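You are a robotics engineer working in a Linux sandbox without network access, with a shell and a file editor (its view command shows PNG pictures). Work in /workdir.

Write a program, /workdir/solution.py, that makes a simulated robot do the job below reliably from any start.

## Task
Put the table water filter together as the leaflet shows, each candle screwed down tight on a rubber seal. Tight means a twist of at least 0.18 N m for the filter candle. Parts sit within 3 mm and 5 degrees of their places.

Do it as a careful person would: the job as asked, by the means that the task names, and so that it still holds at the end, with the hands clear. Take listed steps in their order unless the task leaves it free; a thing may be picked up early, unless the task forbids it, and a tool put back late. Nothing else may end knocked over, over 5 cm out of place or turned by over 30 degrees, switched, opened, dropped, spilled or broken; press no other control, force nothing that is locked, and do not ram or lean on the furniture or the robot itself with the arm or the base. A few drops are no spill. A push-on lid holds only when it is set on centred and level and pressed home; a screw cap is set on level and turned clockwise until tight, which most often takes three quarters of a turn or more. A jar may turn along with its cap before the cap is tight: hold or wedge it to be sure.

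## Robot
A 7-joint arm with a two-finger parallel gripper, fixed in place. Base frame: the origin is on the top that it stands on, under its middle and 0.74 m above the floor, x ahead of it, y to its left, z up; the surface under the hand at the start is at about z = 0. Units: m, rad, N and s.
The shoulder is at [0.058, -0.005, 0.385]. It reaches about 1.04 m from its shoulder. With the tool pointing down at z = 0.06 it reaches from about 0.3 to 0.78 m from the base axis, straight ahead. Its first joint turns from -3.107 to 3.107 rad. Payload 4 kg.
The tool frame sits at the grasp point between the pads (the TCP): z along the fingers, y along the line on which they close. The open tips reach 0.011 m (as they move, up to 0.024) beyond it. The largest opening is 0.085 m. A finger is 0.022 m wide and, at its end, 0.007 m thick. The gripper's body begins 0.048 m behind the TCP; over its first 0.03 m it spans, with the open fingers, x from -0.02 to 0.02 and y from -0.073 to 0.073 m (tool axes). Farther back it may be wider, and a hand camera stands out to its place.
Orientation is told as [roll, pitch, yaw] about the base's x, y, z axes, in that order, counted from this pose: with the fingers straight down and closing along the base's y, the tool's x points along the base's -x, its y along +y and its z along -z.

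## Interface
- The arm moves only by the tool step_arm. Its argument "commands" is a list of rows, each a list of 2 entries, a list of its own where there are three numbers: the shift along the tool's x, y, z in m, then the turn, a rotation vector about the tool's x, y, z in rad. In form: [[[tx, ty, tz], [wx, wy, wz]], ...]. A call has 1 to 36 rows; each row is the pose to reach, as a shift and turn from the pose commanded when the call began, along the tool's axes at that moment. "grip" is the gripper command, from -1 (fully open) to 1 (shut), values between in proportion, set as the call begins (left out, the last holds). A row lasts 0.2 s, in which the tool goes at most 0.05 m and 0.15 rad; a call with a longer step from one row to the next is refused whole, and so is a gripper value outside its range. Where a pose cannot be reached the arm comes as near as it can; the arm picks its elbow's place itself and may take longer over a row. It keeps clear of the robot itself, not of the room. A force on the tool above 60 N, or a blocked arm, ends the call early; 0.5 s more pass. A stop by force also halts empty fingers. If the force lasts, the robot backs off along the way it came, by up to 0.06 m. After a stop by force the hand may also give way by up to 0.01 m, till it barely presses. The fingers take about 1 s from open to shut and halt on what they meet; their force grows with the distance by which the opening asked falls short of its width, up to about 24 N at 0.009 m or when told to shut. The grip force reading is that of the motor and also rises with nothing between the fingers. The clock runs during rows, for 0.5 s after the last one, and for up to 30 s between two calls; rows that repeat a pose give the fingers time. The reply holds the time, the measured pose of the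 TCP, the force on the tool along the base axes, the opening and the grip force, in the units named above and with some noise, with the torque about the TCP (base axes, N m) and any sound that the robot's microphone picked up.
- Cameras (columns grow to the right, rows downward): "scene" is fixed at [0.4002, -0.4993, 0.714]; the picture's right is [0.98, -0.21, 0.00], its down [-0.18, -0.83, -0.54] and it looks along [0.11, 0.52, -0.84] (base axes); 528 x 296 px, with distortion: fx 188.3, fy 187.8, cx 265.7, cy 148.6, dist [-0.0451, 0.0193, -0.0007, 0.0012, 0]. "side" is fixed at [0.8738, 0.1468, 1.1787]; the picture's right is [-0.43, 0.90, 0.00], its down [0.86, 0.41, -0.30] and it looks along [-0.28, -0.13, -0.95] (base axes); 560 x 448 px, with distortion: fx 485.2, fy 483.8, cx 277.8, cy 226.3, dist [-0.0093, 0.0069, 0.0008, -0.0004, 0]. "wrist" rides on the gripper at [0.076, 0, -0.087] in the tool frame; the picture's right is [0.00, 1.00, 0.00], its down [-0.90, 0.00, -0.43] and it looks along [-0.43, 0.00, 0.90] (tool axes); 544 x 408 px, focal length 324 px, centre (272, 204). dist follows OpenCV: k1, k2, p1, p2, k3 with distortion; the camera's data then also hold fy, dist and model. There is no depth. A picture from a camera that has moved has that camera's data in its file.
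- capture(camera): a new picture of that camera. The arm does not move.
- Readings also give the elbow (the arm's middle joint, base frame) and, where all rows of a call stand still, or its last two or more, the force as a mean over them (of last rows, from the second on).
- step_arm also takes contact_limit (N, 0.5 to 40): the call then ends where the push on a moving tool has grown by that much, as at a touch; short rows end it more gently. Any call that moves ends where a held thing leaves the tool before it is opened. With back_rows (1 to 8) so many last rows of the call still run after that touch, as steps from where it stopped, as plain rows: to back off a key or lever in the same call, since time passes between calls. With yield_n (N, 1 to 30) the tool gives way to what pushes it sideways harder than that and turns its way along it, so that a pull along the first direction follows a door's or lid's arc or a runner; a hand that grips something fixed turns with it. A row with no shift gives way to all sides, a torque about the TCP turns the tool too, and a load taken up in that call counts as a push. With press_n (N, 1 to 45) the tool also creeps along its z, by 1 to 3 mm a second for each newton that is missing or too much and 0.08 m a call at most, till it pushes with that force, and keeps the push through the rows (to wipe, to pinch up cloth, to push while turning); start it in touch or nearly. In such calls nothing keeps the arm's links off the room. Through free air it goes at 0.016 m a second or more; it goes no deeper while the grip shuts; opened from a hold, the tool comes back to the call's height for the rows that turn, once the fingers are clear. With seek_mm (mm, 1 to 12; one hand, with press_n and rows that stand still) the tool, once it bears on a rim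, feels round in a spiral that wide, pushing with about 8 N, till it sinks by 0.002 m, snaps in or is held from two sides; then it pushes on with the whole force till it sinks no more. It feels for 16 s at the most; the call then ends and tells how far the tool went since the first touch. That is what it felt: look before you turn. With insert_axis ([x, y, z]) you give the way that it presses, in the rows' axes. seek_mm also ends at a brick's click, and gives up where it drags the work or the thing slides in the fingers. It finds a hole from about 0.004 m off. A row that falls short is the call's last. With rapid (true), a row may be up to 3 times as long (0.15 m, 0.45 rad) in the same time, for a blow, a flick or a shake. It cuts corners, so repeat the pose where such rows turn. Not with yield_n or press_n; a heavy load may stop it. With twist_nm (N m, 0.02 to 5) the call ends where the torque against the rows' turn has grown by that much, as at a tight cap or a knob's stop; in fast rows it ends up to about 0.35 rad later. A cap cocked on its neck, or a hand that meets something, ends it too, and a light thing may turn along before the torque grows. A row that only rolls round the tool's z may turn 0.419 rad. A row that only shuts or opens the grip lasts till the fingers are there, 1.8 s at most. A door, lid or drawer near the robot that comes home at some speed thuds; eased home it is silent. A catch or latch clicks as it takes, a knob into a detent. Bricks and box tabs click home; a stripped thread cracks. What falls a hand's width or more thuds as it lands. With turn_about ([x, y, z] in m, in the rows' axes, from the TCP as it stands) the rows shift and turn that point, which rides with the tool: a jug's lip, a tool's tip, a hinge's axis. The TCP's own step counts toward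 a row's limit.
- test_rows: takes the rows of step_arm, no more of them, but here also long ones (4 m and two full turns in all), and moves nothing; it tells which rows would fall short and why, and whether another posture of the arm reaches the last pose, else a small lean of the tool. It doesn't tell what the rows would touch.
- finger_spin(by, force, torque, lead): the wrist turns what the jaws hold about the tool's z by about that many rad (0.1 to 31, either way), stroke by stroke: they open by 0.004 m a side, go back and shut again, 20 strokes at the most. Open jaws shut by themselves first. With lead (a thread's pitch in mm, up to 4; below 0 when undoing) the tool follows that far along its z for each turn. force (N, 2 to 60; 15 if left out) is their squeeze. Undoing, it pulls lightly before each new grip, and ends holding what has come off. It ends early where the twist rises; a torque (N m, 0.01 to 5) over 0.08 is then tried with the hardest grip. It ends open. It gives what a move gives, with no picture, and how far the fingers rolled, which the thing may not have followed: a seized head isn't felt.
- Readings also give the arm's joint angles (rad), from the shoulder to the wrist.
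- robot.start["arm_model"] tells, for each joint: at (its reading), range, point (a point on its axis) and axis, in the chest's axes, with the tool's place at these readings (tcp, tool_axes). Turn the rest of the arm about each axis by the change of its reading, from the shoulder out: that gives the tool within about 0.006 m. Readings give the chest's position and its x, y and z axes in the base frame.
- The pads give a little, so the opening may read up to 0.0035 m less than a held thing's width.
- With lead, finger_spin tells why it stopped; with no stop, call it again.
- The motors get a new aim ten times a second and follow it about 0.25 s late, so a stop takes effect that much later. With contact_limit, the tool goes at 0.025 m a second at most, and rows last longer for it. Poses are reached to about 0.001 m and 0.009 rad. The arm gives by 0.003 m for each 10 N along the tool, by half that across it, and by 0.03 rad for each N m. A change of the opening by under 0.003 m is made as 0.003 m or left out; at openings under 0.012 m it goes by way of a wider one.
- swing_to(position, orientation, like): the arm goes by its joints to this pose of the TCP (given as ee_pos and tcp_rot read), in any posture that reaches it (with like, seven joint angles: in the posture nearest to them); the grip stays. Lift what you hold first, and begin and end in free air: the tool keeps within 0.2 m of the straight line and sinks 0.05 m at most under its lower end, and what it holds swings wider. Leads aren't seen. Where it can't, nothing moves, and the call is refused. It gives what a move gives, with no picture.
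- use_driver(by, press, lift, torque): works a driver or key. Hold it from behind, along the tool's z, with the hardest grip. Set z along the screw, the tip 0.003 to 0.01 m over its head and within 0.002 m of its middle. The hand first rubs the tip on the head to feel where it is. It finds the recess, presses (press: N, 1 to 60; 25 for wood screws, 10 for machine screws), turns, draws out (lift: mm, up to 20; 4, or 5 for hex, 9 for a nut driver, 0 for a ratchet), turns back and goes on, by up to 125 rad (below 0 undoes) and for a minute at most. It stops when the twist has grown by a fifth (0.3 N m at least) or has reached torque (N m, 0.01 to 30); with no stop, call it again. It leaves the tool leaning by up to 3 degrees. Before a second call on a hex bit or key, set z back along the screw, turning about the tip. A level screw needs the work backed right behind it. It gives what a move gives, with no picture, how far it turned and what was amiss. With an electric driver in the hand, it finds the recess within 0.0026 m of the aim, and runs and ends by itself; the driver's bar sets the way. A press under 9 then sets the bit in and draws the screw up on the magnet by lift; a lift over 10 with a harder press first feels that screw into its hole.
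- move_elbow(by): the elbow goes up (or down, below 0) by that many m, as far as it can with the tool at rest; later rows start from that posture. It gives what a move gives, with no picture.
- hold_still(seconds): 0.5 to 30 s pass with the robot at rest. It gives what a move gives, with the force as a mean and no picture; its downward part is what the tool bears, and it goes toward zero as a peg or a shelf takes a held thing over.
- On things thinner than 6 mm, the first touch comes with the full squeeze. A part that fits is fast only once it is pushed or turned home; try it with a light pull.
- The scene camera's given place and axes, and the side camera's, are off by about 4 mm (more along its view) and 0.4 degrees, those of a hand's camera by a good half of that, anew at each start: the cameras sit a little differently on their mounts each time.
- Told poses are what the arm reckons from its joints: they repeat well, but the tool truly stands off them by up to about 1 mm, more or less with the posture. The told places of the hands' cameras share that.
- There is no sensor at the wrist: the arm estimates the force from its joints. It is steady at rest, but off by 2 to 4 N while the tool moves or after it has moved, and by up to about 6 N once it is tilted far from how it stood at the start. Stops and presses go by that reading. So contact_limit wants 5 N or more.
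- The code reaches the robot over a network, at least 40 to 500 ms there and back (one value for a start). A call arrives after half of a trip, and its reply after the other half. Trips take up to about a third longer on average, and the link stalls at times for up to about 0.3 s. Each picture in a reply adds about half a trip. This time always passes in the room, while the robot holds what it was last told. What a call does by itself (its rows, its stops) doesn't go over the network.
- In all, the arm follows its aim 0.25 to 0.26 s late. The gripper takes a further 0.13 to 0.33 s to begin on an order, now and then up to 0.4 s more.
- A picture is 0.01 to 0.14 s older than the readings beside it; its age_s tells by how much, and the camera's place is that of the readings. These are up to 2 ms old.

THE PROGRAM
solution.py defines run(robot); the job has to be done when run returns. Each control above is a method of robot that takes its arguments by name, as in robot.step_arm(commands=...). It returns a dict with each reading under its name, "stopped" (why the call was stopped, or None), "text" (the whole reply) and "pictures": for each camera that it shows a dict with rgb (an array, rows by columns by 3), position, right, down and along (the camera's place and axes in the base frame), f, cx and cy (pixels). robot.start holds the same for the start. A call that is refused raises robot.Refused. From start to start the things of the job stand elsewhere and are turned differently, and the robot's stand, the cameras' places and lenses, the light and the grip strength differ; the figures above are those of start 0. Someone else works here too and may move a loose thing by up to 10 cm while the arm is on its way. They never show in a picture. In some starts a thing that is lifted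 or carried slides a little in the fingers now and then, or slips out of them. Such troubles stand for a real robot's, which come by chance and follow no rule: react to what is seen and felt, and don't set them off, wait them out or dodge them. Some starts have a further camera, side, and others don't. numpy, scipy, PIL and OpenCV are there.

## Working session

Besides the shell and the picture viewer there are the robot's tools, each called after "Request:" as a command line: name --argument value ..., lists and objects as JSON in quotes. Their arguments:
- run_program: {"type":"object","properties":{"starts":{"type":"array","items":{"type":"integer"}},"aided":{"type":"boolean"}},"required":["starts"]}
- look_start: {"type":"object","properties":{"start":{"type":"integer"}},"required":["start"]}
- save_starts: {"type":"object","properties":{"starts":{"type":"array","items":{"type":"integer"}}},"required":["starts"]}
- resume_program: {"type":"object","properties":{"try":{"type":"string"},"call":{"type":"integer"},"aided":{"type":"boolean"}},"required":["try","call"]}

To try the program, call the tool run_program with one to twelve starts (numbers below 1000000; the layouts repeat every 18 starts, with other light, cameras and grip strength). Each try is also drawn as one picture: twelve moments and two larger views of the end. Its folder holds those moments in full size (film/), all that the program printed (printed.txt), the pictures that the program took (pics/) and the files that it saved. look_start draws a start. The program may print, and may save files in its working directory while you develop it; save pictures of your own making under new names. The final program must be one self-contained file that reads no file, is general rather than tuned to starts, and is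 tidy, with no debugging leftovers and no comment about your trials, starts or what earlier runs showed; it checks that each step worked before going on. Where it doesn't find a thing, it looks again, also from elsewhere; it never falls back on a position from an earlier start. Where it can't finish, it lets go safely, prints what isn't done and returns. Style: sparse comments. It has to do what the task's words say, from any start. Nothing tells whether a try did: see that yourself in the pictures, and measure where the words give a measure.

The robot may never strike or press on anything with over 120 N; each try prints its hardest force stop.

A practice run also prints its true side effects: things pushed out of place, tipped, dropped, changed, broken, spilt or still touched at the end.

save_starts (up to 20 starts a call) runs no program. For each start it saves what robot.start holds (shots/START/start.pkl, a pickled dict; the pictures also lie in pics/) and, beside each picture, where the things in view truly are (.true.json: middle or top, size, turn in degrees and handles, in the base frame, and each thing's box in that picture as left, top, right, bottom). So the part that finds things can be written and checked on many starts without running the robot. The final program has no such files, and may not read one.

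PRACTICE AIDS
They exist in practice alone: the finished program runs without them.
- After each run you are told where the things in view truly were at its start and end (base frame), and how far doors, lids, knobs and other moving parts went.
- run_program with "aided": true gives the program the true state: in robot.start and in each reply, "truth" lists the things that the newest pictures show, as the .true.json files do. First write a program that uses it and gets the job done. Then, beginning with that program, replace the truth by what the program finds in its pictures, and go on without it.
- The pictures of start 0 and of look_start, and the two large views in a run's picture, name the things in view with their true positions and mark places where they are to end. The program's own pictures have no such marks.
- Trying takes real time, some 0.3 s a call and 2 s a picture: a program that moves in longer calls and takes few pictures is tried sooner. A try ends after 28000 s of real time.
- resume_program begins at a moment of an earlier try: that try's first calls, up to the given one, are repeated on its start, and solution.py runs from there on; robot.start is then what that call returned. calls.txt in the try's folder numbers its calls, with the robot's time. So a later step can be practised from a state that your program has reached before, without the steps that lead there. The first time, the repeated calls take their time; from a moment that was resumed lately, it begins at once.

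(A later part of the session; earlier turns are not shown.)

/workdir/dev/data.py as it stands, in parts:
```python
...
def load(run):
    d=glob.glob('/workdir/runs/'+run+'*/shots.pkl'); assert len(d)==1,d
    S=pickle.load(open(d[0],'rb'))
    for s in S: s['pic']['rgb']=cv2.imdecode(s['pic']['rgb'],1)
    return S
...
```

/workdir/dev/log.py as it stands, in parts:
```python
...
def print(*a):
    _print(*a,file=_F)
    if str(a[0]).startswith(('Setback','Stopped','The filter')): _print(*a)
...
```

```bash
cd /workdir && for f in dev/aid.py dev/tour.py dev/log.py dev/build.py dev/data.py dev/lay.py dev/ed.py; do echo "#### $f"; cat $f; done
```

```text
#### dev/aid.py


# ---- dev: truth-backed eye
import pickle, time
def to_thing(t):
    k=t['name'].split()[-1]; c=np.array(t['centre'],float); yaw=np.radians(t['yaw'])
    if k=='crock':
        R=about('z',yaw-np.pi/2); return Thing(k,np.r_[c[:2],0]-0.0215*R[:,0],R)
    if k=='leaflet': return Thing(k,np.r_[c[:2],0],about('z',yaw))
    if k=='candle' and t['tilt']>45:
        R=lying(yaw-np.pi/2); return Thing(k,c-R[:,2]*.0445,R)
    return Thing(k,np.r_[c[:2],t['foot_top_z'][0]],about('z',yaw) if k=='strainer' else np.eye(3))
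class TView:
    def __init__(s,truth,arm): s.T=[to_thing(t) for t in truth if t['name'].split()[-1] in list(RADIUS)+['leaflet']]; s.pose=arm.p,arm.R
    def ignore(s,l): pass
    def find(s,kind,floor=0.): return [t for t in s.T if t.kind==kind and abs(t.floor-floor)<.012]
    def shows(s,t,blocks): return False
    def find_crock(s,c,capped): return s.find('crock') or ([c] if c else [])
    def in_hand(s,held):
        c=[t.seen_from(*s.pose) for t in s.T if t.kind==held.kind]
        c=[t for t in c if length(t.middle-held.middle)<.03]
        if c: print('      in hand off',np.round((c[0].middle-held.middle)*1e3,1))
        return held
def find_leaflet(views):
    for v in views:
        if v.find('leaflet'): return v.find('leaflet')[0]
class Eye:
    def __init__(s,arm): s.arm=arm
    def look(s,held=None):
        s.held=held; r=s.arm.robot.capture(camera='wrist'); return TView(r['truth'],s.arm)
    def calibrate(s,views,crock): return crock
#### dev/tour.py


def dev_run(robot):
    j=Job(robot); j.complete=lambda:False
    j.survey()
    if j.crock: j.calibrate()
    for kind,n in (('seal',1),('candle',3),('drum',1),('strainer',1),('lid',1)):
        for t in j.lying_about(kind)[:n]:
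            g=j.planner.grasp(t,j.blocks(t))
            if not np.isfinite(g.cost): continue
            p,R=g.pose()
            try: j.travel(p+g.away,R,g.opening)
            except Exception as e: print('Setback',e); continue
            j.eye.look(); j.arm.line(p+.4*g.away,R); j.eye.look(); j.arm.line(p+g.away,R)
#### dev/log.py


# ---- dev: logging
import pickle, time, sys, traceback
_F=open('log.txt','w',buffering=1); _print=print
def print(*a):
    _print(*a,file=_F)
    if str(a[0]).startswith(('Setback','Stopped','The filter')): _print(*a)
SHOTS=[]; _T0=time.time(); _JOB=[None]
def _who(skip=('step','follow','line','read','_who','wrap_','moved','run_through','touch','settle','call','<genexpr>','<listcomp>')):
    f=sys._getframe(2); out=[]
    while f and len(out)<3:
        if f.f_code.co_name not in skip: out.append(f.f_code.co_name)
        f=f.f_back
    return '<'.join(out)
class Spy:
    def __init__(s,r): s.r=r; s.start=r.start; s.Refused=r.Refused; s.last=r.start; s.n=0
    def call(s,name,**k):
        s.n+=1; L=s.last=getattr(s.r,name)(**k)
        extra=' | '.join(l for l in L['text'].split('\n') if l.split(':')[0] not in ('time','ee_pos','tcp_rot','wrist_force','torque','width','gripper_force','joint angles','elbow','chest position','chest axes','mean force','joints allow a turn about the tool\'s z of'))
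        print(f"{s.n:3d} t{L['time']:.0f}/{time.time()-_T0:.0f} {_who()} n{len(k.get('commands',[]))} p{L['ee_pos']} q{np.round(L['joint angles'],2).tolist()} F{L['wrist_force']} Tz{L['torque'][2]} w{L['width']} g{L['gripper_force']} {extra[:200]}".replace(', ',' '))
        return L
    def step_arm(s,**k): return s.call('step_arm',**k)
    def swing_to(s,**k): return s.call('swing_to',**k)
    def hold_still(s,**k): return s.call('hold_still',**k)
    def capture(s,**k):
        s.n+=1; r=s.r.capture(**k); j=_JOB[0]; pic=dict(r['pictures'][k['camera']])
        tt=lambda t:None if t is None else (t.kind,t.p,t.R)
        pic['rgb']=cv2.imencode('.png',pic['rgb'])[1]
        SHOTS.append(dict(n=s.n,who=_who(),pic=pic,p=j.arm.p,R=j.arm.R,width=j.arm.width,held=tt(j.held),fitted=[tt(t) for t in j.fitted],crock=tt(j.crock),leaflet=tt(j.leaflet),loose=[tt(t) for t in j.loose],mount=getattr(j.eye,'mount',None),truth=r.get('truth')))
        print(f'{s.n:3d} picture {len(SHOTS)-1} {_who()}')
        return r
_init=Job.__init__
def _init2(s,r): _init(s,r); _JOB[0]=s
Job.__init__=_init2
_run=run
def run(robot):
    try: (globals().get('dev_run') or _run)(Spy(robot))
    except Exception: traceback.print_exc(file=sys.stdout)
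    finally: pickle.dump(SHOTS,open('shots.pkl','wb'))
#### dev/build.py
import sys,os
R='/workdir/'
parts=['src/a_base.py','src/b_vision.py','src/c_plan.py','src/d_job.py']
extra=sys.argv[1:]
if 'aid' in extra: parts.remove('src/b_vision.py')
s=''.join(open(R+p).read() for p in parts)+''.join(open(R+'dev/%s.py'%e).read() for e in extra)
compile(s,'solution.py','exec'); open(R+'solution.py','w').write(s); print(len(s.split('\n')),'lines')
#### dev/data.py
import pickle,cv2,glob,sys,numpy as np
sys.path.insert(0,'/workdir/dev')
from sheet import sheet
def load(run):
    d=glob.glob('/workdir/runs/'+run+'*/shots.pkl'); assert len(d)==1,d
    S=pickle.load(open(d[0],'rb'))
    for s in S: s['pic']['rgb']=cv2.imdecode(s['pic']['rgb'],1)
    return S
if __name__=='__main__':
    S=load(sys.argv[1]); idx=eval(sys.argv[2]); cols=int(sys.argv[3]) if len(sys.argv)>3 else 5; w=min(544,1900//cols)
    sheet([(f"{i} {S[i]['who'].split('<')[1]}",S[i]['pic']['rgb']) for i in idx if i<len(S)],cols,w,w*3//4,'/tmp/a.png')
#### dev/lay.py
import json,glob,sys,pickle,numpy as np
sys.path.insert(0,'/workdir/src')
from a_base import *
def to_thing(t):
    k=t['name'].split()[-1]; c=np.array(t['centre'],float); yaw=np.radians(t['yaw'])
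    if k=='crock':
        R=about('z',yaw-np.pi/2); return Thing(k,np.r_[c[:2],0]-0.0215*R[:,0],R)
    if k=='leaflet': return Thing(k,np.r_[c[:2],0],about('z',yaw))
    if k=='candle' and t['tilt']>45:
        R=lying(yaw-np.pi/2); return Thing(k,c-R[:,2]*.0445,R)
    return Thing(k,np.r_[c[:2],t['foot_top_z'][0]],about('z',yaw) if k=='strainer' else np.eye(3))
def truth(i):
    T={}
    for f in sorted(glob.glob(f'/workdir/shots/{i}/pics/*.true.json')):
        for t in json.load(open(f))['things']: T[(t['name'],tuple(t['centre']))]=t
    return [to_thing(T[k]) for k in sorted(T)]
def start(i): return pickle.load(open(f'/workdir/shots/{i}/start.pkl','rb'))
#### dev/ed.py
def sub(path,old,new,n=1):
    p='/workdir/src/'+path; s=open(p).read()
    assert s.count(old)>=1,('missing',old[:60]); assert n!=1 or s.count(old)==1,('many',old[:60])
    open(p,'w').write(s.replace(old,new))
def cut(path,a,b,new):
    p='/workdir/src/'+path; s=open(p).read(); assert s.count(a)==1,('start',a,s.count(a)); i=s.index(a); j=s.index(b,i+1) if b else len(s)
    open(p,'w').write(s[:i]+new+s[j:])
```

Request:
run_program --starts '[18,20,21,22,23,24,25,26]' --aided true

```text
start 18: the program ran to its end; ended at 125 s after 74 calls; force stops 0; side effects: none; picture: runs/015_start18/film.png
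truly, at the start (base frame, m): rubber seal middle [0.715, -0.12, 0.004], turned -175.0 degrees; rubber seal middle [0.465, 0.146, 0.004], turned -98.0 degrees; rubber seal middle [0.422, 0.269, 0.004], turned -129.0 degrees; filter drum middle [0.259, 0.059, 0.061], turned -47.0 degrees; silt strainer middle [0.539, -0.342, 0.011], turned 48.0 degrees; filter lid middle [0.181, 0.394, 0.017], turned -31.0 degrees; filter candle middle [0.413, -0.22, 0.023], turned -37.0 degrees; filter candle middle [0.6, 0.114, 0.023], turned 17.0 degrees; filter candle middle [0.78, -0.281, 0.023], turned -15.0 degrees; filter crock middle [0.482, -0.041, 0.06], turned 135.0 degrees
truly, at the end (base frame, m): rubber seal middle [0.715, -0.12, 0.004], turned -175.0 degrees; rubber seal middle [0.465, 0.146, 0.004], turned -98.0 degrees; rubber seal middle [0.422, 0.269, 0.004], turned -129.0 degrees; filter drum middle [0.259, 0.059, 0.061], turned -47.0 degrees; silt strainer middle [0.539, -0.342, 0.011], turned 48.0 degrees; filter lid middle [0.181, 0.394, 0.017], turned -31.0 degrees; filter candle middle [0.413, -0.22, 0.023], turned -37.0 degrees; filter candle middle [0.6, 0.114, 0.023], turned 17.0 degrees; filter candle middle [0.78, -0.281, 0.023], turned -15.0 degrees

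start 20: the program ran to its end; ended at 123 s after 73 calls; force stops 0; side effects: none; picture: runs/015_start20/film.png
truly, at the start (base frame, m): rubber seal middle [0.506, 0.168, 0.004], turned 90.0 degrees; rubber seal middle [0.439, 0.339, 0.004], turned 119.0 degrees; rubber seal middle [0.378, 0.222, 0.004], turned -177.0 degrees; filter drum middle [0.221, 0.161, 0.061], turned 54.0 degrees; silt strainer middle [0.519, -0.248, 0.011], turned -111.0 degrees; filter lid middle [0.078, 0.373, 0.017], turned 144.0 degrees; filter candle middle [0.716, -0.031, 0.023], turned -58.0 degrees; filter candle middle [0.614, -0.089, 0.023], turned -2.0 degrees; filter candle middle [0.763, -0.192, 0.023], turned -19.0 degrees
truly, at the end (base frame, m): rubber seal middle [0.506, 0.168, 0.004], turned 90.0 degrees; rubber seal middle [0.439, 0.339, 0.004], turned 119.0 degrees; rubber seal middle [0.378, 0.222, 0.004], turned -177.0 degrees; filter drum middle [0.221, 0.161, 0.061], turned 54.0 degrees; silt strainer middle [0.519, -0.248, 0.011], turned -111.0 degrees; filter lid middle [0.078, 0.373, 0.017], turned 144.0 degrees; filter candle middle [0.716, -0.031, 0.023], turned -58.0 degrees; filter candle middle [0.614, -0.089, 0.023], turned -2.0 degrees; filter candle middle [0.763, -0.192, 0.023], turned -19.0 degrees

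start 21: the program ran to its end; ended at 116 s after 74 calls; force stops 0; side effects: none; picture: runs/015_start21/film.png
truly, at the start (base frame, m): rubber seal middle [0.408, 0.27, 0.004], turned 31.0 degrees; rubber seal middle [0.317, -0.102, 0.004], turned -10.0 degrees; rubber seal middle [0.535, 0.19, 0.004], turned -75.0 degrees; filter drum middle [0.3, 0.095, 0.061], turned 138.0 degrees; silt strainer middle [0.53, -0.293, 0.011], turned -140.0 degrees; filter lid middle [0.15, 0.246, 0.017], turned -32.0 degrees; filter candle middle [0.631, -0.149, 0.023], turned 147.0 degrees; filter candle middle [0.695, -0.387, 0.023], turned -57.0 degrees; filter candle middle [0.708, -0.237, 0.023], turned -29.0 degrees; filter crock middle [0.482, -0.041, 0.06], turned 135.0 degrees; filter leaflet middle [0.289, -0.367, 0.133], turned 135.0 degrees
truly, at the end (base frame, m): rubber seal middle [0.408, 0.27, 0.004], turned 31.0 degrees; rubber seal middle [0.317, -0.102, 0.004], turned -10.0 degrees; rubber seal middle [0.535, 0.19, 0.004], turned -75.0 degrees; filter drum middle [0.3, 0.095, 0.061], turned 138.0 degrees; silt strainer middle [0.53, -0.293, 0.011], turned -140.0 degrees; filter lid middle [0.15, 0.246, 0.017], turned -32.0 degrees; filter candle middle [0.631, -0.149, 0.023], turned 147.0 degrees; filter candle middle [0.695, -0.387, 0.023], turned -57.0 degrees; filter candle middle [0.708, -0.237, 0.023], turned -29.0 degrees

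start 22: the program ran to its end; ended at 115 s after 72 calls; force stops 0; side effects: none; picture: runs/015_start22/film.png
truly, at the start (base frame, m): rubber seal middle [0.348, -0.136, 0.004], turned -57.0 degrees; rubber seal middle [0.58, 0.239, 0.004], turned 35.0 degrees; rubber seal middle [0.348, 0.153, 0.004], turned 99.0 degrees; filter drum middle [0.303, 0.006, 0.061], turned 50.0 degrees; silt strainer middle [0.782, -0.337, 0.011], turned -30.0 degrees; filter lid middle [0.279, 0.335, 0.017], turned -113.0 degrees; filter candle middle [0.471, 0.1, 0.023], turned 40.0 degrees; filter candle middle [0.808, -0.098, 0.023], turned -136.0 degrees; filter candle middle [0.661, 0.103, 0.023], turned -170.0 degrees; filter crock middle [0.553, -0.041, 0.06], turned 135.0 degrees; filter leaflet middle [0.423, -0.439, 0.133], turned 139.0 degrees
truly, at the end (base frame, m): rubber seal middle [0.348, -0.136, 0.004], turned -57.0 degrees; rubber seal middle [0.58, 0.239, 0.004], turned 35.0 degrees; rubber seal middle [0.348, 0.153, 0.004], turned 99.0 degrees; filter drum middle [0.303, 0.006, 0.061], turned 50.0 degrees; silt strainer middle [0.709, -0.307, 0.011], turned -30.0 degrees; filter lid middle [0.279, 0.335, 0.017], turned -113.0 degrees; filter candle middle [0.471, 0.1, 0.023], turned 40.0 degrees; filter candle middle [0.808, -0.098, 0.023], turned -136.0 degrees; filter candle middle [0.661, 0.103, 0.023], turned -170.0 degrees

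start 23: the program ran to its end; ended at 119 s after 74 calls; force stops 0; side effects: none; picture: runs/015_start23/film.png
truly, at the start (base frame, m): rubber seal middle [0.377, 0.129, 0.004], turned 161.0 degrees; rubber seal middle [0.465, 0.151, 0.004], turned -166.0 degrees; rubber seal middle [0.567, 0.242, 0.004], turned -144.0 degrees; filter drum middle [0.311, -0.037, 0.061], turned 149.0 degrees; silt strainer middle [0.667, -0.426, 0.011], turned 127.0 degrees; filter lid middle [0.237, 0.236, 0.017], turned 154.0 degrees; filter candle middle [0.711, -0.241, 0.023], turned -41.0 degrees; filter candle middle [0.811, -0.32, 0.023], turned 110.0 degrees; filter candle middle [0.77, -0.138, 0.023], turned -114.0 degrees
truly, at the end (base frame, m): rubber seal middle [0.377, 0.129, 0.004], turned 161.0 degrees; rubber seal middle [0.465, 0.151, 0.004], turned -166.0 degrees; rubber seal middle [0.567, 0.242, 0.004], turned -144.0 degrees; filter drum middle [0.311, -0.037, 0.061], turned 149.0 degrees; silt strainer middle [0.667, -0.426, 0.011], turned 127.0 degrees; filter lid middle [0.237, 0.236, 0.017], turned 154.0 degrees; filter candle middle [0.711, -0.241, 0.023], turned -41.0 degrees; filter candle middle [0.811, -0.32, 0.023], turned 110.0 degrees; filter candle middle [0.77, -0.138, 0.023], turned -114.0 degrees

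start 24: the program ran to its end; ended at 139 s after 72 calls; force stops 0; side effects: none; picture: runs/015_start24/film.png
truly, at the start (base frame, m): rubber seal middle [0.416, 0.281, 0.004], turned -77.0 degrees; rubber seal middle [0.586, 0.161, 0.004], turned 132.0 degrees; rubber seal middle [0.385, -0.135, 0.004], turned 61.0 degrees; filter drum middle [0.277, 0.022, 0.061], turned 120.0 degrees; silt strainer middle [0.708, -0.279, 0.011], turned -179.0 degrees; filter lid middle [0.303, 0.41, 0.017], turned 169.0 degrees; filter candle middle [0.769, 0.108, 0.023], turned 106.0 degrees; filter candle middle [0.432, -0.209, 0.023], turned -52.0 degrees; filter candle middle [0.911, -0.161, 0.023], turned -137.0 degrees; filter leaflet middle [0.445, -0.462, 0.133], turned 138.0 degrees
truly, at the end (base frame, m): rubber seal middle [0.416, 0.281, 0.004], turned -77.0 degrees; rubber seal middle [0.586, 0.161, 0.004], turned 132.0 degrees; rubber seal middle [0.385, -0.135, 0.004], turned 61.0 degrees; filter drum middle [0.277, 0.022, 0.061], turned 120.0 degrees; silt strainer middle [0.708, -0.279, 0.011], turned -179.0 degrees; filter lid middle [0.303, 0.41, 0.017], turned 169.0 degrees; filter candle middle [0.769, 0.108, 0.023], turned 106.0 degrees; filter candle middle [0.432, -0.209, 0.023], turned -52.0 degrees; filter candle middle [0.911, -0.161, 0.023], turned -137.0 degrees

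start 25: the program ran to its end; ended at 117 s after 73 calls; force stops 0; side effects: none; picture: runs/015_start25/film.png
truly, at the start (base frame, m): rubber seal middle [0.611, 0.14, 0.004], turned -54.0 degrees; rubber seal middle [0.426, 0.254, 0.004], turned -16.0 degrees; rubber seal middle [0.551, 0.101, 0.004], turned -12.0 degrees; filter drum middle [0.303, 0.115, 0.061], turned 131.0 degrees; silt strainer middle [0.589, -0.295, 0.011], turned 124.0 degrees; filter lid middle [0.173, 0.32, 0.017], turned 125.0 degrees; filter candle middle [0.785, -0.077, 0.023], turned 41.0 degrees; filter candle middle [0.663, -0.124, 0.023], turned 20.0 degrees; filter candle middle [0.773, -0.228, 0.023], turned -20.0 degrees; filter crock middle [0.482, -0.041, 0.06], turned 135.0 degrees
truly, at the end (base frame, m): rubber seal middle [0.611, 0.14, 0.004], turned -54.0 degrees; rubber seal middle [0.426, 0.254, 0.004], turned -16.0 degrees; rubber seal middle [0.551, 0.101, 0.004], turned -12.0 degrees; filter drum middle [0.303, 0.115, 0.061], turned 131.0 degrees; silt strainer middle [0.589, -0.295, 0.011], turned 124.0 degrees; filter lid middle [0.173, 0.32, 0.017], turned 125.0 degrees; filter candle middle [0.785, -0.077, 0.023], turned 41.0 degrees; filter candle middle [0.663, -0.124, 0.023], turned 20.0 degrees; filter candle middle [0.773, -0.228, 0.023], turned -20.0 degrees

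start 26: the program ran to its end; ended at 124 s after 71 calls; force stops 0; side effects: none; picture: runs/015_start26/film.png
truly, at the start (base frame, m): rubber seal middle [0.475, 0.324, 0.004], turned 0.0 degrees; rubber seal middle [0.335, -0.11, 0.004], turned 153.0 degrees; rubber seal middle [0.345, 0.246, 0.004], turned -31.0 degrees; filter drum middle [0.274, 0.093, 0.061], turned -140.0 degrees; silt strainer middle [0.594, -0.303, 0.011], turned -140.0 degrees; filter lid middle [0.227, 0.377, 0.017], turned 6.0 degrees; filter candle middle [0.767, -0.05, 0.023], turned 41.0 degrees; filter candle middle [0.669, -0.159, 0.023], turned -98.0 degrees; filter candle middle [0.808, -0.239, 0.023], turned 114.0 degrees; filter crock middle [0.482, -0.041, 0.06], turned 135.0 degrees
truly, at the end (base frame, m): rubber seal middle [0.475, 0.324, 0.004], turned 0.0 degrees; rubber seal middle [0.335, -0.11, 0.004], turned 153.0 degrees; rubber seal middle [0.345, 0.246, 0.004], turned -31.0 degrees; filter drum middle [0.274, 0.093, 0.061], turned -140.0 degrees; silt strainer middle [0.594, -0.303, 0.011], turned -140.0 degrees; filter lid middle [0.227, 0.377, 0.017], turned 6.0 degrees; filter candle middle [0.767, -0.05, 0.023], turned 41.0 degrees; filter candle middle [0.669, -0.159, 0.023], turned -98.0 degrees; filter candle middle [0.808, -0.239, 0.023], turned 114.0 degrees
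```

Request:
run_program --starts '[28,30,31,32,33,34,35]' --aided true

```text
start 28: the program ran to its end; ended at 129 s after 73 calls; force stops 0; side effects: none; picture: runs/016_start28/film.png
truly, at the start (base frame, m): rubber seal middle [0.551, -0.035, 0.004], turned 11.0 degrees; rubber seal middle [0.496, 0.114, 0.004], turned -150.0 degrees; rubber seal middle [0.395, 0.02, 0.004], turned 121.0 degrees; filter drum middle [0.245, -0.111, 0.061], turned 155.0 degrees; silt strainer middle [0.543, -0.458, 0.011], turned 30.0 degrees; filter lid middle [0.204, 0.214, 0.017], turned -130.0 degrees; filter candle middle [0.818, -0.329, 0.023], turned -79.0 degrees; filter candle middle [0.694, -0.191, 0.023], turned -44.0 degrees; filter candle middle [0.657, -0.315, 0.023], turned 14.0 degrees; filter crock middle [0.482, -0.183, 0.06], turned 135.0 degrees
truly, at the end (base frame, m): rubber seal middle [0.551, -0.035, 0.004], turned 11.0 degrees; rubber seal middle [0.496, 0.114, 0.004], turned -150.0 degrees; rubber seal middle [0.395, 0.02, 0.004], turned 121.0 degrees; filter drum middle [0.245, -0.111, 0.061], turned 155.0 degrees; silt strainer middle [0.543, -0.458, 0.011], turned 30.0 degrees; filter lid middle [0.204, 0.214, 0.017], turned -130.0 degrees; filter candle middle [0.818, -0.329, 0.023], turned -79.0 degrees; filter candle middle [0.694, -0.191, 0.023], turned -44.0 degrees; filter candle middle [0.654, -0.378, 0.023], turned 14.0 degrees

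start 30: the program ran to its end; ended at 133 s after 76 calls; force stops 0; side effects: none; picture: runs/016_start30/film.png
truly, at the start (base frame, m): rubber seal middle [0.256, 0.176, 0.004], turned -130.0 degrees; rubber seal middle [0.32, -0.098, 0.004], turned -167.0 degrees; rubber seal middle [0.638, 0.111, 0.004], turned -93.0 degrees; filter drum middle [0.377, 0.106, 0.061], turned 125.0 degrees; silt strainer middle [0.618, -0.259, 0.011], turned 136.0 degrees; filter lid middle [0.151, 0.27, 0.017], turned -127.0 degrees; filter candle middle [0.711, -0.137, 0.023], turned -136.0 degrees; filter candle middle [0.793, -0.014, 0.023], turned 84.0 degrees; filter candle middle [0.791, -0.352, 0.023], turned -36.0 degrees; filter leaflet middle [0.481, -0.414, 0.133], turned 136.0 degrees; filter crock middle [0.553, -0.041, 0.06], turned 135.0 degrees
truly, at the end (base frame, m): rubber seal middle [0.256, 0.176, 0.004], turned -130.0 degrees; rubber seal middle [0.32, -0.098, 0.004], turned -167.0 degrees; rubber seal middle [0.638, 0.111, 0.004], turned -93.0 degrees; filter drum middle [0.377, 0.106, 0.061], turned 125.0 degrees; silt strainer middle [0.618, -0.259, 0.011], turned 136.0 degrees; filter lid middle [0.151, 0.27, 0.017], turned -127.0 degrees; filter candle middle [0.768, -0.199, 0.023], turned -135.0 degrees; filter candle middle [0.793, -0.014, 0.023], turned 84.0 degrees; filter candle middle [0.791, -0.352, 0.023], turned -36.0 degrees

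start 31: the program ran to its end; ended at 117 s after 73 calls; force stops 0; side effects: none; picture: runs/016_start31/film.png
truly, at the start (base frame, m): rubber seal middle [0.46, 0.238, 0.004], turned -138.0 degrees; rubber seal middle [0.281, -0.099, 0.004], turned 124.0 degrees; rubber seal middle [0.47, 0.392, 0.004], turned -38.0 degrees; filter drum middle [0.232, 0.198, 0.061], turned 98.0 degrees; silt strainer middle [0.526, -0.238, 0.011], turned -26.0 degrees; filter lid middle [0.129, 0.446, 0.017], turned 24.0 degrees; filter candle middle [0.561, 0.137, 0.023], turned 109.0 degrees; filter candle middle [0.672, 0.073, 0.023], turned -48.0 degrees; filter candle middle [0.747, -0.1, 0.023], turned -100.0 degrees; filter crock middle [0.411, 0.03, 0.06], turned 135.0 degrees
truly, at the end (base frame, m): rubber seal middle [0.46, 0.238, 0.004], turned -138.0 degrees; rubber seal middle [0.281, -0.099, 0.004], turned 124.0 degrees; rubber seal middle [0.47, 0.392, 0.004], turned -38.0 degrees; filter drum middle [0.232, 0.198, 0.061], turned 98.0 degrees; silt strainer middle [0.526, -0.238, 0.011], turned -26.0 degrees; filter lid middle [0.129, 0.446, 0.017], turned 24.0 degrees; filter candle middle [0.561, 0.137, 0.023], turned 109.0 degrees; filter candle middle [0.672, 0.073, 0.023], turned -48.0 degrees; filter candle middle [0.747, -0.1, 0.023], turned -100.0 degrees

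start 32: the program ran to its end; ended at 140 s after 75 calls; force stops 0; side effects: none; picture: runs/016_start32/film.png
truly, at the start (base frame, m): rubber seal middle [0.441, 0.073, 0.004], turned -154.0 degrees; rubber seal middle [0.753, -0.093, 0.004], turned 68.0 degrees; rubber seal middle [0.419, -0.058, 0.004], turned -152.0 degrees; filter drum middle [0.26, -0.127, 0.061], turned 21.0 degrees; silt strainer middle [0.623, -0.43, 0.011], turned 146.0 degrees; filter lid middle [0.294, 0.232, 0.017], turned -94.0 degrees; filter candle middle [0.687, -0.263, 0.045], turned 134.0 degrees; filter candle middle [0.849, -0.22, 0.023], turned -21.0 degrees; filter candle middle [0.86, -0.395, 0.023], turned -110.0 degrees; filter crock middle [0.553, -0.183, 0.06], turned 135.0 degrees
truly, at the end (base frame, m): rubber seal middle [0.441, 0.073, 0.004], turned -154.0 degrees; rubber seal middle [0.753, -0.093, 0.004], turned 68.0 degrees; rubber seal middle [0.419, -0.058, 0.004], turned -152.0 degrees; filter drum middle [0.26, -0.127, 0.061], turned 21.0 degrees; silt strainer middle [0.623, -0.43, 0.011], turned 146.0 degrees; filter lid middle [0.294, 0.232, 0.017], turned -94.0 degrees; filter candle middle [0.687, -0.263, 0.045], turned 134.0 degrees; filter candle middle [0.849, -0.22, 0.023], turned -21.0 degrees; filter candle middle [0.86, -0.395, 0.023], turned -110.0 degrees

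start 33: the program ran to its end; ended at 145 s after 72 calls; force stops 0; side effects: none; picture: runs/016_start33/film.png
truly, at the start (base frame, m): rubber seal middle [0.42, 0.099, 0.004], turned 94.0 degrees; rubber seal middle [0.336, 0.218, 0.004], turned -159.0 degrees; rubber seal middle [0.458, 0.161, 0.004], turned 151.0 degrees; filter drum middle [0.267, 0.036, 0.061], turned 127.0 degrees; silt strainer middle [0.564, -0.308, 0.011], turned 162.0 degrees; filter lid middle [0.227, 0.345, 0.017], turned 156.0 degrees; filter candle middle [0.863, -0.206, 0.023], turned 49.0 degrees; filter candle middle [0.743, -0.22, 0.023], turned 116.0 degrees; filter candle middle [0.702, 0.008, 0.023], turned -139.0 degrees; filter crock middle [0.482, -0.041, 0.06], turned 135.0 degrees
truly, at the end (base frame, m): rubber seal middle [0.42, 0.099, 0.004], turned 94.0 degrees; rubber seal middle [0.336, 0.218, 0.004], turned -159.0 degrees; rubber seal middle [0.458, 0.161, 0.004], turned 151.0 degrees; filter drum middle [0.267, 0.036, 0.061], turned 127.0 degrees; silt strainer middle [0.564, -0.308, 0.011], turned 162.0 degrees; filter lid middle [0.227, 0.345, 0.017], turned 156.0 degrees; filter candle middle [0.863, -0.206, 0.023], turned 49.0 degrees; filter candle middle [0.743, -0.22, 0.023], turned 116.0 degrees; filter candle middle [0.702, 0.008, 0.023], turned -139.0 degrees

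start 34: the program ran to its end; ended at 120 s after 76 calls; force stops 0; side effects: none; picture: runs/016_start34/film.png
truly, at the start (base frame, m): rubber seal middle [0.644, 0.383, 0.004], turned -159.0 degrees; rubber seal middle [0.233, 0.358, 0.004], turned 68.0 degrees; rubber seal middle [0.516, 0.364, 0.004], turned 131.0 degrees; filter drum middle [0.245, 0.096, 0.061], turned 178.0 degrees; silt strainer middle [0.857, 0.18, 0.011], turned 136.0 degrees; filter lid middle [0.076, 0.384, 0.017], turned 25.0 degrees; filter candle middle [0.3, 0.254, 0.023], turned -170.0 degrees; filter candle middle [0.633, 0.206, 0.023], turned 81.0 degrees; filter candle middle [0.615, 0.47, 0.023], turned -132.0 degrees; filter crock middle [0.47, 0.211, 0.06], turned 180.0 degrees; filter leaflet middle [0.705, -0.145, 0.133], turned 178.0 degrees
truly, at the end (base frame, m): rubber seal middle [0.644, 0.383, 0.004], turned -159.0 degrees; rubber seal middle [0.233, 0.358, 0.004], turned 68.0 degrees; rubber seal middle [0.516, 0.364, 0.004], turned 131.0 degrees; filter drum middle [0.245, 0.096, 0.061], turned 178.0 degrees; silt strainer middle [0.857, 0.18, 0.011], turned 136.0 degrees; filter lid middle [0.076, 0.384, 0.017], turned 25.0 degrees; filter candle middle [0.3, 0.254, 0.023], turned -170.0 degrees; filter candle middle [0.633, 0.206, 0.023], turned 81.0 degrees; filter candle middle [0.615, 0.47, 0.023], turned -132.0 degrees

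start 35: the program ran to its end; ended at 129 s after 76 calls; force stops 0; side effects: none; picture: runs/016_start35/film.png
truly, at the start (base frame, m): rubber seal middle [0.575, 0.492, 0.004], turned -91.0 degrees; rubber seal middle [0.217, 0.384, 0.004], turned -143.0 degrees; rubber seal middle [0.329, 0.36, 0.004], turned -79.0 degrees; filter drum middle [0.242, 0.232, 0.061], turned 179.0 degrees; silt strainer middle [0.682, 0.134, 0.011], turned -85.0 degrees; filter lid middle [-0.034, 0.337, 0.017], turned -130.0 degrees; filter candle middle [0.34, 0.485, 0.023], turned 73.0 degrees; filter candle middle [0.863, 0.354, 0.023], turned 56.0 degrees; filter candle middle [0.664, 0.325, 0.023], turned 52.0 degrees; filter crock middle [0.47, 0.311, 0.06], turned 180.0 degrees
truly, at the end (base frame, m): rubber seal middle [0.575, 0.492, 0.004], turned -91.0 degrees; rubber seal middle [0.217, 0.384, 0.004], turned -143.0 degrees; rubber seal middle [0.329, 0.36, 0.004], turned -79.0 degrees; filter drum middle [0.242, 0.232, 0.061], turned 179.0 degrees; silt strainer middle [0.682, 0.134, 0.011], turned -85.0 degrees; filter lid middle [-0.034, 0.337, 0.017], turned -130.0 degrees; filter candle middle [0.34, 0.485, 0.023], turned 73.0 degrees; filter candle middle [0.92, 0.285, 0.023], turned 50.0 degrees; filter candle middle [0.664, 0.325, 0.023], turned 52.0 degrees
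```

```bash
cd /workdir && cat dev/ov.py dev/sheet.py dev/meas.py && python3 dev/data.py 015_start22 "range(30)" 6
```

```text
import sys,pickle,numpy as np,cv2; sys.path.insert(0,'/workdir/dev')
from k0 import *
from sheet import sheet
def pj(p,X):
    A=np.array([p['right'],p['down'],p['along']]); Y=(np.array(X,float,ndmin=2)-p['position'])@A.T
    K=np.array([[p['f'],0,p['cx']-.5],[0,p.get('fy',p['f']),p['cy']-.5],[0,0,1]])
    return cv2.projectPoints(Y,np.zeros(3),np.zeros(3),K,np.array(p.get('dist',np.zeros(5)),float))[0][:,0],Y[:,2]
def bp(p,u,z):
    K=np.array([[p['f'],0,p['cx']-.5],[0,p.get('fy',p['f']),p['cy']-.5],[0,0,1]])
    d=np.r_[cv2.undistortPoints(np.array([[u]],float),K,np.array(p.get('dist',np.zeros(5)),float))[0,0],1]@np.array([p['right'],p['down'],p['along']])
    return p['position']+d*(z-p['position'][2])/d[2]
if __name__=='__main__':
    S=pickle.load(open('runs/012_start0/shots.pkl','rb')); ims=[]
    for n,p,pos,rpy,w,_ in S:
        R=from_rpy(rpy); k=6; im=cv2.resize(p['rgb'],None,fx=k,fy=k,interpolation=cv2.INTER_CUBIC)
        for z in np.arange(-.2,.021,.02):
            for ax in (0,1):
                for t in np.arange(-.1,.101,.02):
                    v=np.zeros(3); v[2]=z; v[ax]=t; u=pj(p,pos+R@v)[0][0]
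                    cv2.circle(im,tuple(int(a) for a in (u+.5)*k),3 if abs(z+.1)>1e-6 and abs(z)>1e-6 else 5,(255,0,0) if ax==0 else (0,255,255),-1)
        u=((pj(p,pos+R@[0,0,-.08])[0][0]+.5)*k).astype(int); h=int(.15*k*p['f']/pj(p,pos+R@[0,0,-.08])[1][0])
        im=np.pad(im,((h,h),(h,h),(0,0))); ims.append((str(w),im[max(0,u[1]):u[1]+2*h,max(0,u[0]):u[0]+2*h]))
    sheet(ims,3,520,520,'/tmp/a.png')
    ims=[]
    for i in (0,11,13):
        p=pickle.load(open(f'shots/{i}/start.pkl','rb'))['pictures']['side']; k=3; im=cv2.resize(p['rgb'],None,fx=k,fy=k,interpolation=cv2.INTER_CUBIC)
        for x in np.arange(-.15,.21,.05):
            for y in np.arange(-.15,.26,.05):
                u=pj(p,[x,y,.1])[0][0]; cv2.circle(im,tuple(int(a) for a in (u+.5)*k),3 if abs(x)+abs(y)>1e-6 else 7,(255,0,0) if abs(y)>1e-6 or x<0 else (0,255,0),-1)
        u=((pj(p,[0,.05,.1])[0][0]+.5)*k).astype(int); h=330; im=np.pad(im,((h,h),(h,h),(0,0))); ims.append((str(i),im[u[1]:u[1]+2*h,u[0]:u[0]+2*h]))
    S=pickle.load(open('runs/011_start0/shots.pkl','rb'))
    ims+=[('leaf',s[1]['rgb'][::-1,::-1]) for s in S[-2:]]
    sheet(ims,3,520,480,'/tmp/b.png')
import numpy as np,cv2
def sheet(ims,cols,w,h,path):
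    rows=(len(ims)+cols-1)//cols
    S=np.zeros((rows*h,cols*w,3),np.uint8)
    for i,(t,im) in enumerate(ims):
        s=min(w/im.shape[1],h/im.shape[0]); im=cv2.resize(im,None,fx=s,fy=s,interpolation=cv2.INTER_CUBIC if s>1 else cv2.INTER_AREA)[:h,:w]
        im=im.copy();cv2.putText(im,t,(4,18),0,.55,(255,255,0),2)
        S[i//cols*h:i//cols*h+im.shape[0],i%cols*w:i%cols*w+im.shape[1]]=im
    cv2.imwrite(path,S[...,::-1])
import sys,pickle,numpy as np,cv2; sys.path.insert(0,'dev')
from k0 import *
from scipy.optimize import least_squares
from scipy import ndimage as ni
from sheet import sheet
S=pickle.load(open('/workdir/runs/003_start0/shots.pkl','rb'))
def cam(p,c=np.zeros(7)):
    A=np.array([p['right'],p['down'],p['along']]).T
    return p['position']+A@c[:3],A@turn(c[3:6]),p['f']*(1+c[6])
def proj(p,X,c=np.zeros(7),off=-.5):
    o,A,f=cam(p,c); Y=(X-o)@A; return Y[...,:2]/Y[...,2:]*f+[p['cx']+off,p['cy']+off]
st=np.array([[.4668+.046*np.cos(a),-.0562+.046*np.sin(a),.12] for a in np.radians([225,345,105])])
obs=[]
for i in range(9):
    p=S[i][1]; g=p['rgb'].astype(np.float32).mean(2)
    bh=cv2.morphologyEx(g,cv2.MORPH_BLACKHAT,cv2.getStructuringElement(cv2.MORPH_ELLIPSE,(17,17)))
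    for k,u in enumerate(proj(p,st)):
        x,y=np.round(u).astype(int); w=cv2.GaussianBlur(g,(0,0),1.5)[y-12:y+13,x-12:x+13]; j,i2=np.unravel_index(w.argmin(),w.shape); x+=i2-12;y+=j-12
        w=g[y-7:y+8,x-7:x+8]; thr=(w.min()+w.max())/2
        lab,_=ni.label(w<thr); m=ni.binary_dilation(lab==lab[7,7]); wt=np.clip((w.max()*.85-w),0,w.max()*.85-w.min()*1.0-10)*m
        cy,cx=ni.center_of_mass(wt); obs.append((i,k,np.array([x-7+cx,y-7+cy]),np.sqrt((lab==lab[7,7]).sum()/np.pi)))
def res(v): return np.r_[np.concatenate([proj(S[i][1],v[7:].reshape(3,3)[k],v[:7])-u for i,k,u,_ in obs]),v[6]*1e4]
r=least_squares(res,np.r_[np.zeros(7),st.ravel()],loss='soft_l1',f_scale=.3,x_scale=.001)
C=r.x[:7]; P=r.x[7:].reshape(3,3)
if __name__=='__main__':
  print(np.round(C*1e3,2),np.round(P,4),P.mean(0),np.linalg.norm(P-P.mean(0),axis=1)); print(np.round(res(r.x)[:-1].reshape(9,6),1)); print(np.round([o[3] for o in obs],1))
  print('sd',np.sqrt(np.diag(np.linalg.inv(r.jac.T@r.jac)))[:10]*.3*1e3)
  for i in (0,3,20,27):
    p=S[i][1]; R=from_rpy(S[i][3]); print(R.T@(p['position']-S[i][2]),R.T@p['along'],R.T@p['right'])
```

View /tmp/a.png

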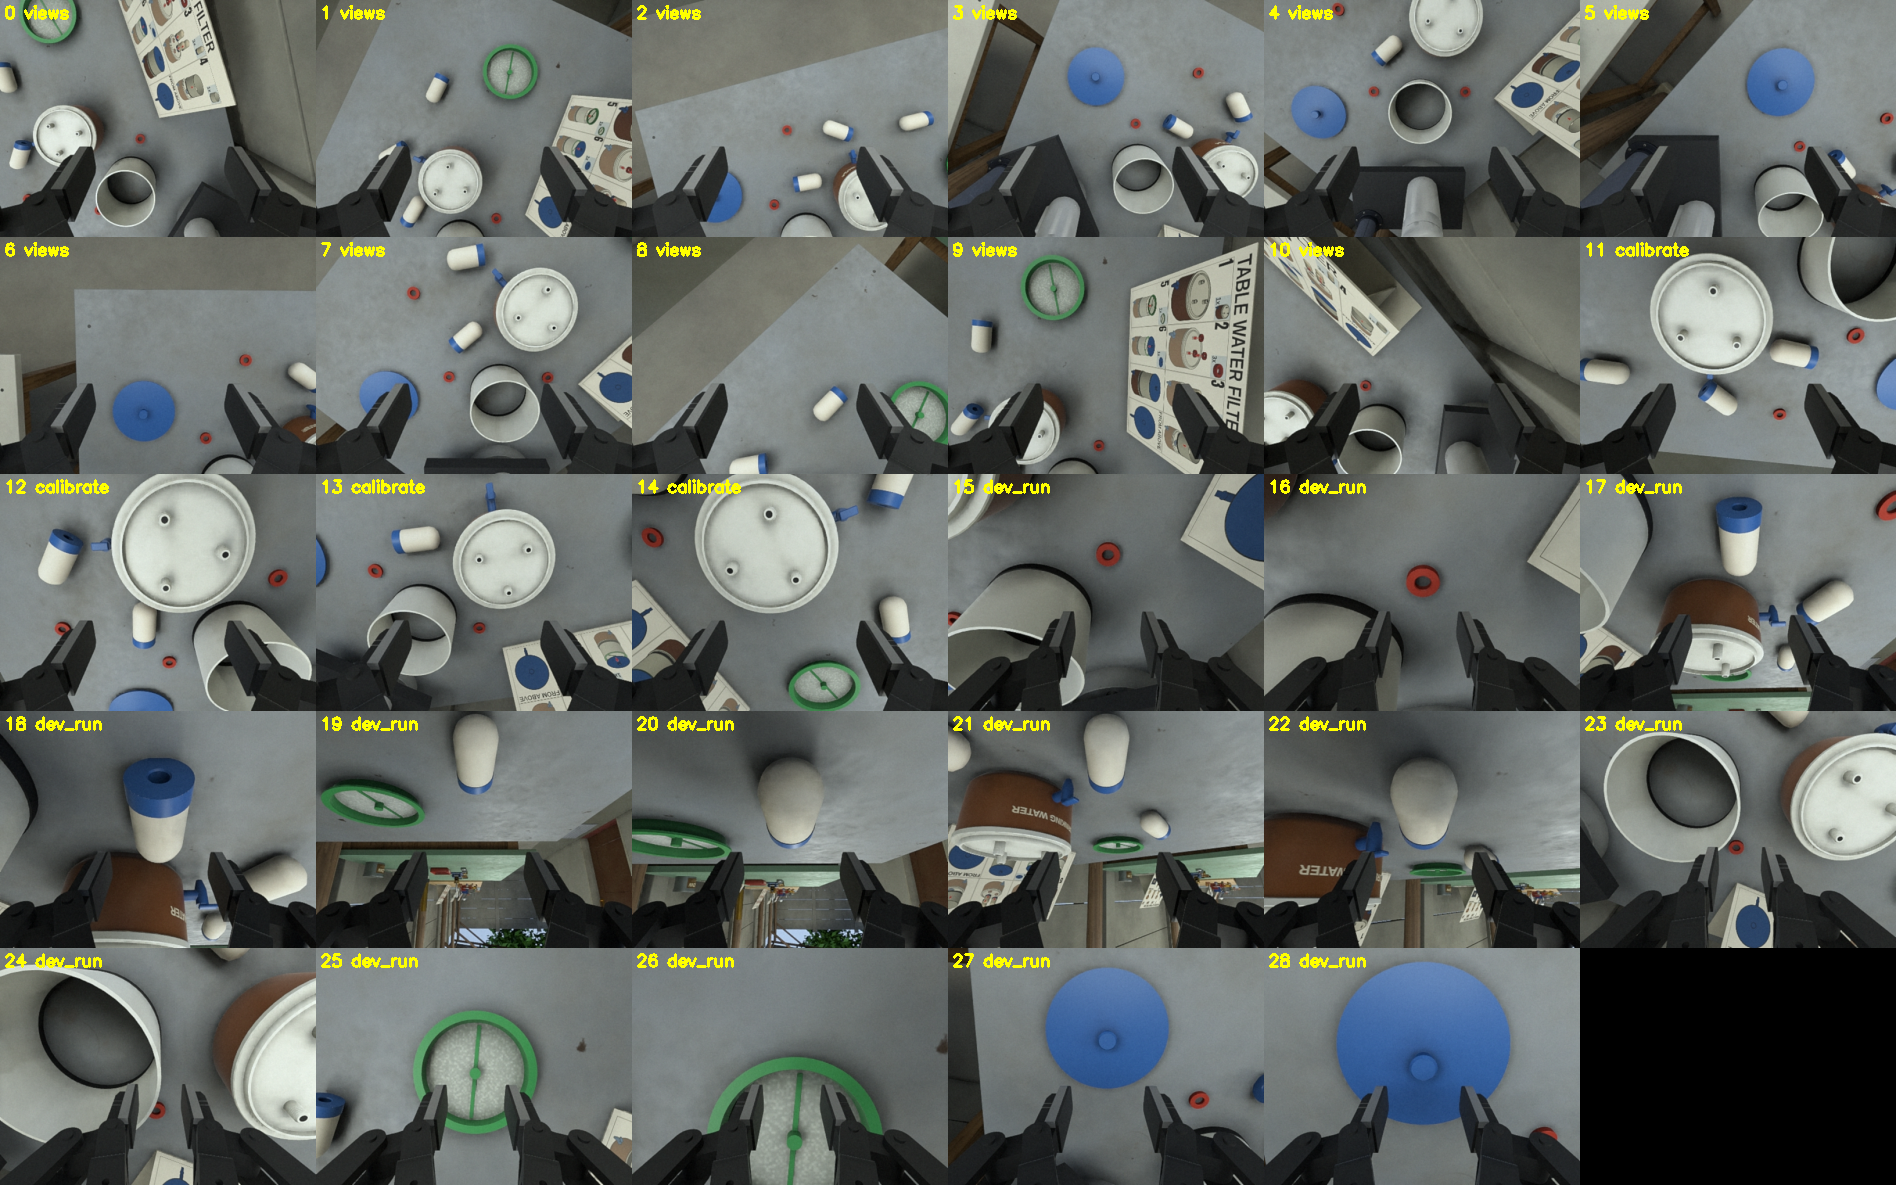

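```bash
cd /workdir && python3 - <<'E'
import sys; sys.path.insert(0,'dev')
from data import *
S=load('013_start0')
for i,s in enumerate(S): print(i,s['who'],s['held'] and s['held'][0],round(s['width'],4),end=' | ')
E
python3 dev/data.py 013_start0 "list(range(9,21))+list(range(33,51))" 6
```

```text
0 look<views<survey None 0.0851 | 1 look<views<survey None 0.0851 | 2 look<views<survey None 0.0851 | 3 look<views<survey None 0.0851 | 4 look<views<survey None 0.0851 | 5 look<views<survey None 0.0851 | 6 look<views<survey None 0.0851 | 7 look<views<survey None 0.0851 | 8 look<views<survey None 0.0851 | 9 look<views<survey None 0.0851 | 10 look<calibrate<insist None 0.0851 | 11 look<calibrate<insist None 0.0851 | 12 look<calibrate<insist None 0.0851 | 13 look<calibrate<insist None 0.0851 | 14 look<pick<fetch None 0.0464 | 15 look<pick<fetch None 0.0464 | 16 look<check_hold<pick seal 0.03 | 17 look<check_hold<land seal 0.03 | 18 look<check_hold<land seal 0.0304 | 19 look<fit_seal<fit None 0.046 | 20 look<confirm<fit_seal None 0.0604 | 21 look<pick<fetch None 0.0464 | 22 look<pick<fetch None 0.0464 | 23 look<check_hold<pick seal 0.03 | 24 look<check_hold<land seal 0.03 | 25 look<check_hold<land seal 0.03 | 26 look<fit_seal<fit None 0.046 | 27 look<confirm<fit_seal None 0.06 | 28 look<pick<fetch None 0.046 | 29 look<pick<fetch None 0.046 | 30 look<check_hold<pick seal 0.03 | 31 look<check_hold<land seal 0.03 | 32 look<check_hold<land seal 0.03 | 33 look<fit_seal<fit None 0.046 | 34 look<confirm<fit_seal None 0.0604 | 35 look<pick<fetch None 0.0663 | 36 look<pick<fetch None 0.0663 | 37 look<check_hold<pick candle 0.046 | 38 look<check_hold<set_down candle 0.046 | 39 look<set_down<fetch None 0.0655 | 40 look<pick<fetch None 0.0659 | 41 look<pick<fetch None 0.0659 | 42 look<check_hold<pick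 candle 0.0452 | 43 look<check_hold<land candle 0.0452 | 44 look<check_hold<land candle 0.0452 | 45 look<confirm<fit_candle None 0.0663 | 46 look<pick<fetch None 0.0553 | 47 look<pick<fetch None 0.0553 | 48 look<check_hold<pick candle 0.0452 | 49 look<check_hold<set_down candle 0.0452 | 50 look<set_down<fetch None 0.0663 | 51 look<pick<fetch None 0.0663 | 52 look<pick<fetch None 0.0663 | 53 look<check_hold<pick candle 0.046 | 54 look<check_hold<land candle 0.0456 | 55 look<check_hold<land candle 0.0456 | 56 look<confirm<fit_candle None 0.0659 | 57 look<pick<fetch None 0.0547 | 58 look<pick<fetch None 0.0547 | 59 look<check_hold<pick candle 0.0452 | 60 look<check_hold<set_down candle 0.0452 | 61 look<set_down<fetch None 0.0663 | 62 look<pick<fetch None 0.0663 | 63 look<pick<fetch None 0.0663 | 64 look<check_hold<pick candle 0.0441 | 65 look<check_hold<land candle 0.0441 | 66 look<check_hold<land candle 0.0441 | 67 look<confirm<fit_candle None 0.0655 | 68 look<pick<fetch None 0.0296 | 69 look<pick<fetch None 0.0296 | 70 look<check_hold<pick drum 0.0036 | 71 look<check_hold<land drum 0.0036 | 72 look<check_hold<land drum 0.0036 | 73 look<confirm<fit_on_top None 0.03 | 74 look<pick<fetch None 0.0401 | 75 look<pick<fetch None 0.0401 | 76 look<check_hold<pick strainer 0.016 | 77 look<check_hold<land strainer 0.016 | 78 look<check_hold<land strainer 0.016 | 79 look<confirm<fit_on_top None 0.0401 | 80 look<pick<fetch None 0.05 | 81 look<pick<fetch None 0.05 | 82 look<check_hold<pick lid 0.0253 | 83 look<check_hold<land lid 0.0253 | 84 look<check_hold<land lid 0.0253 | 85 look<confirm<fit_on_top None 0.05 | 
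```

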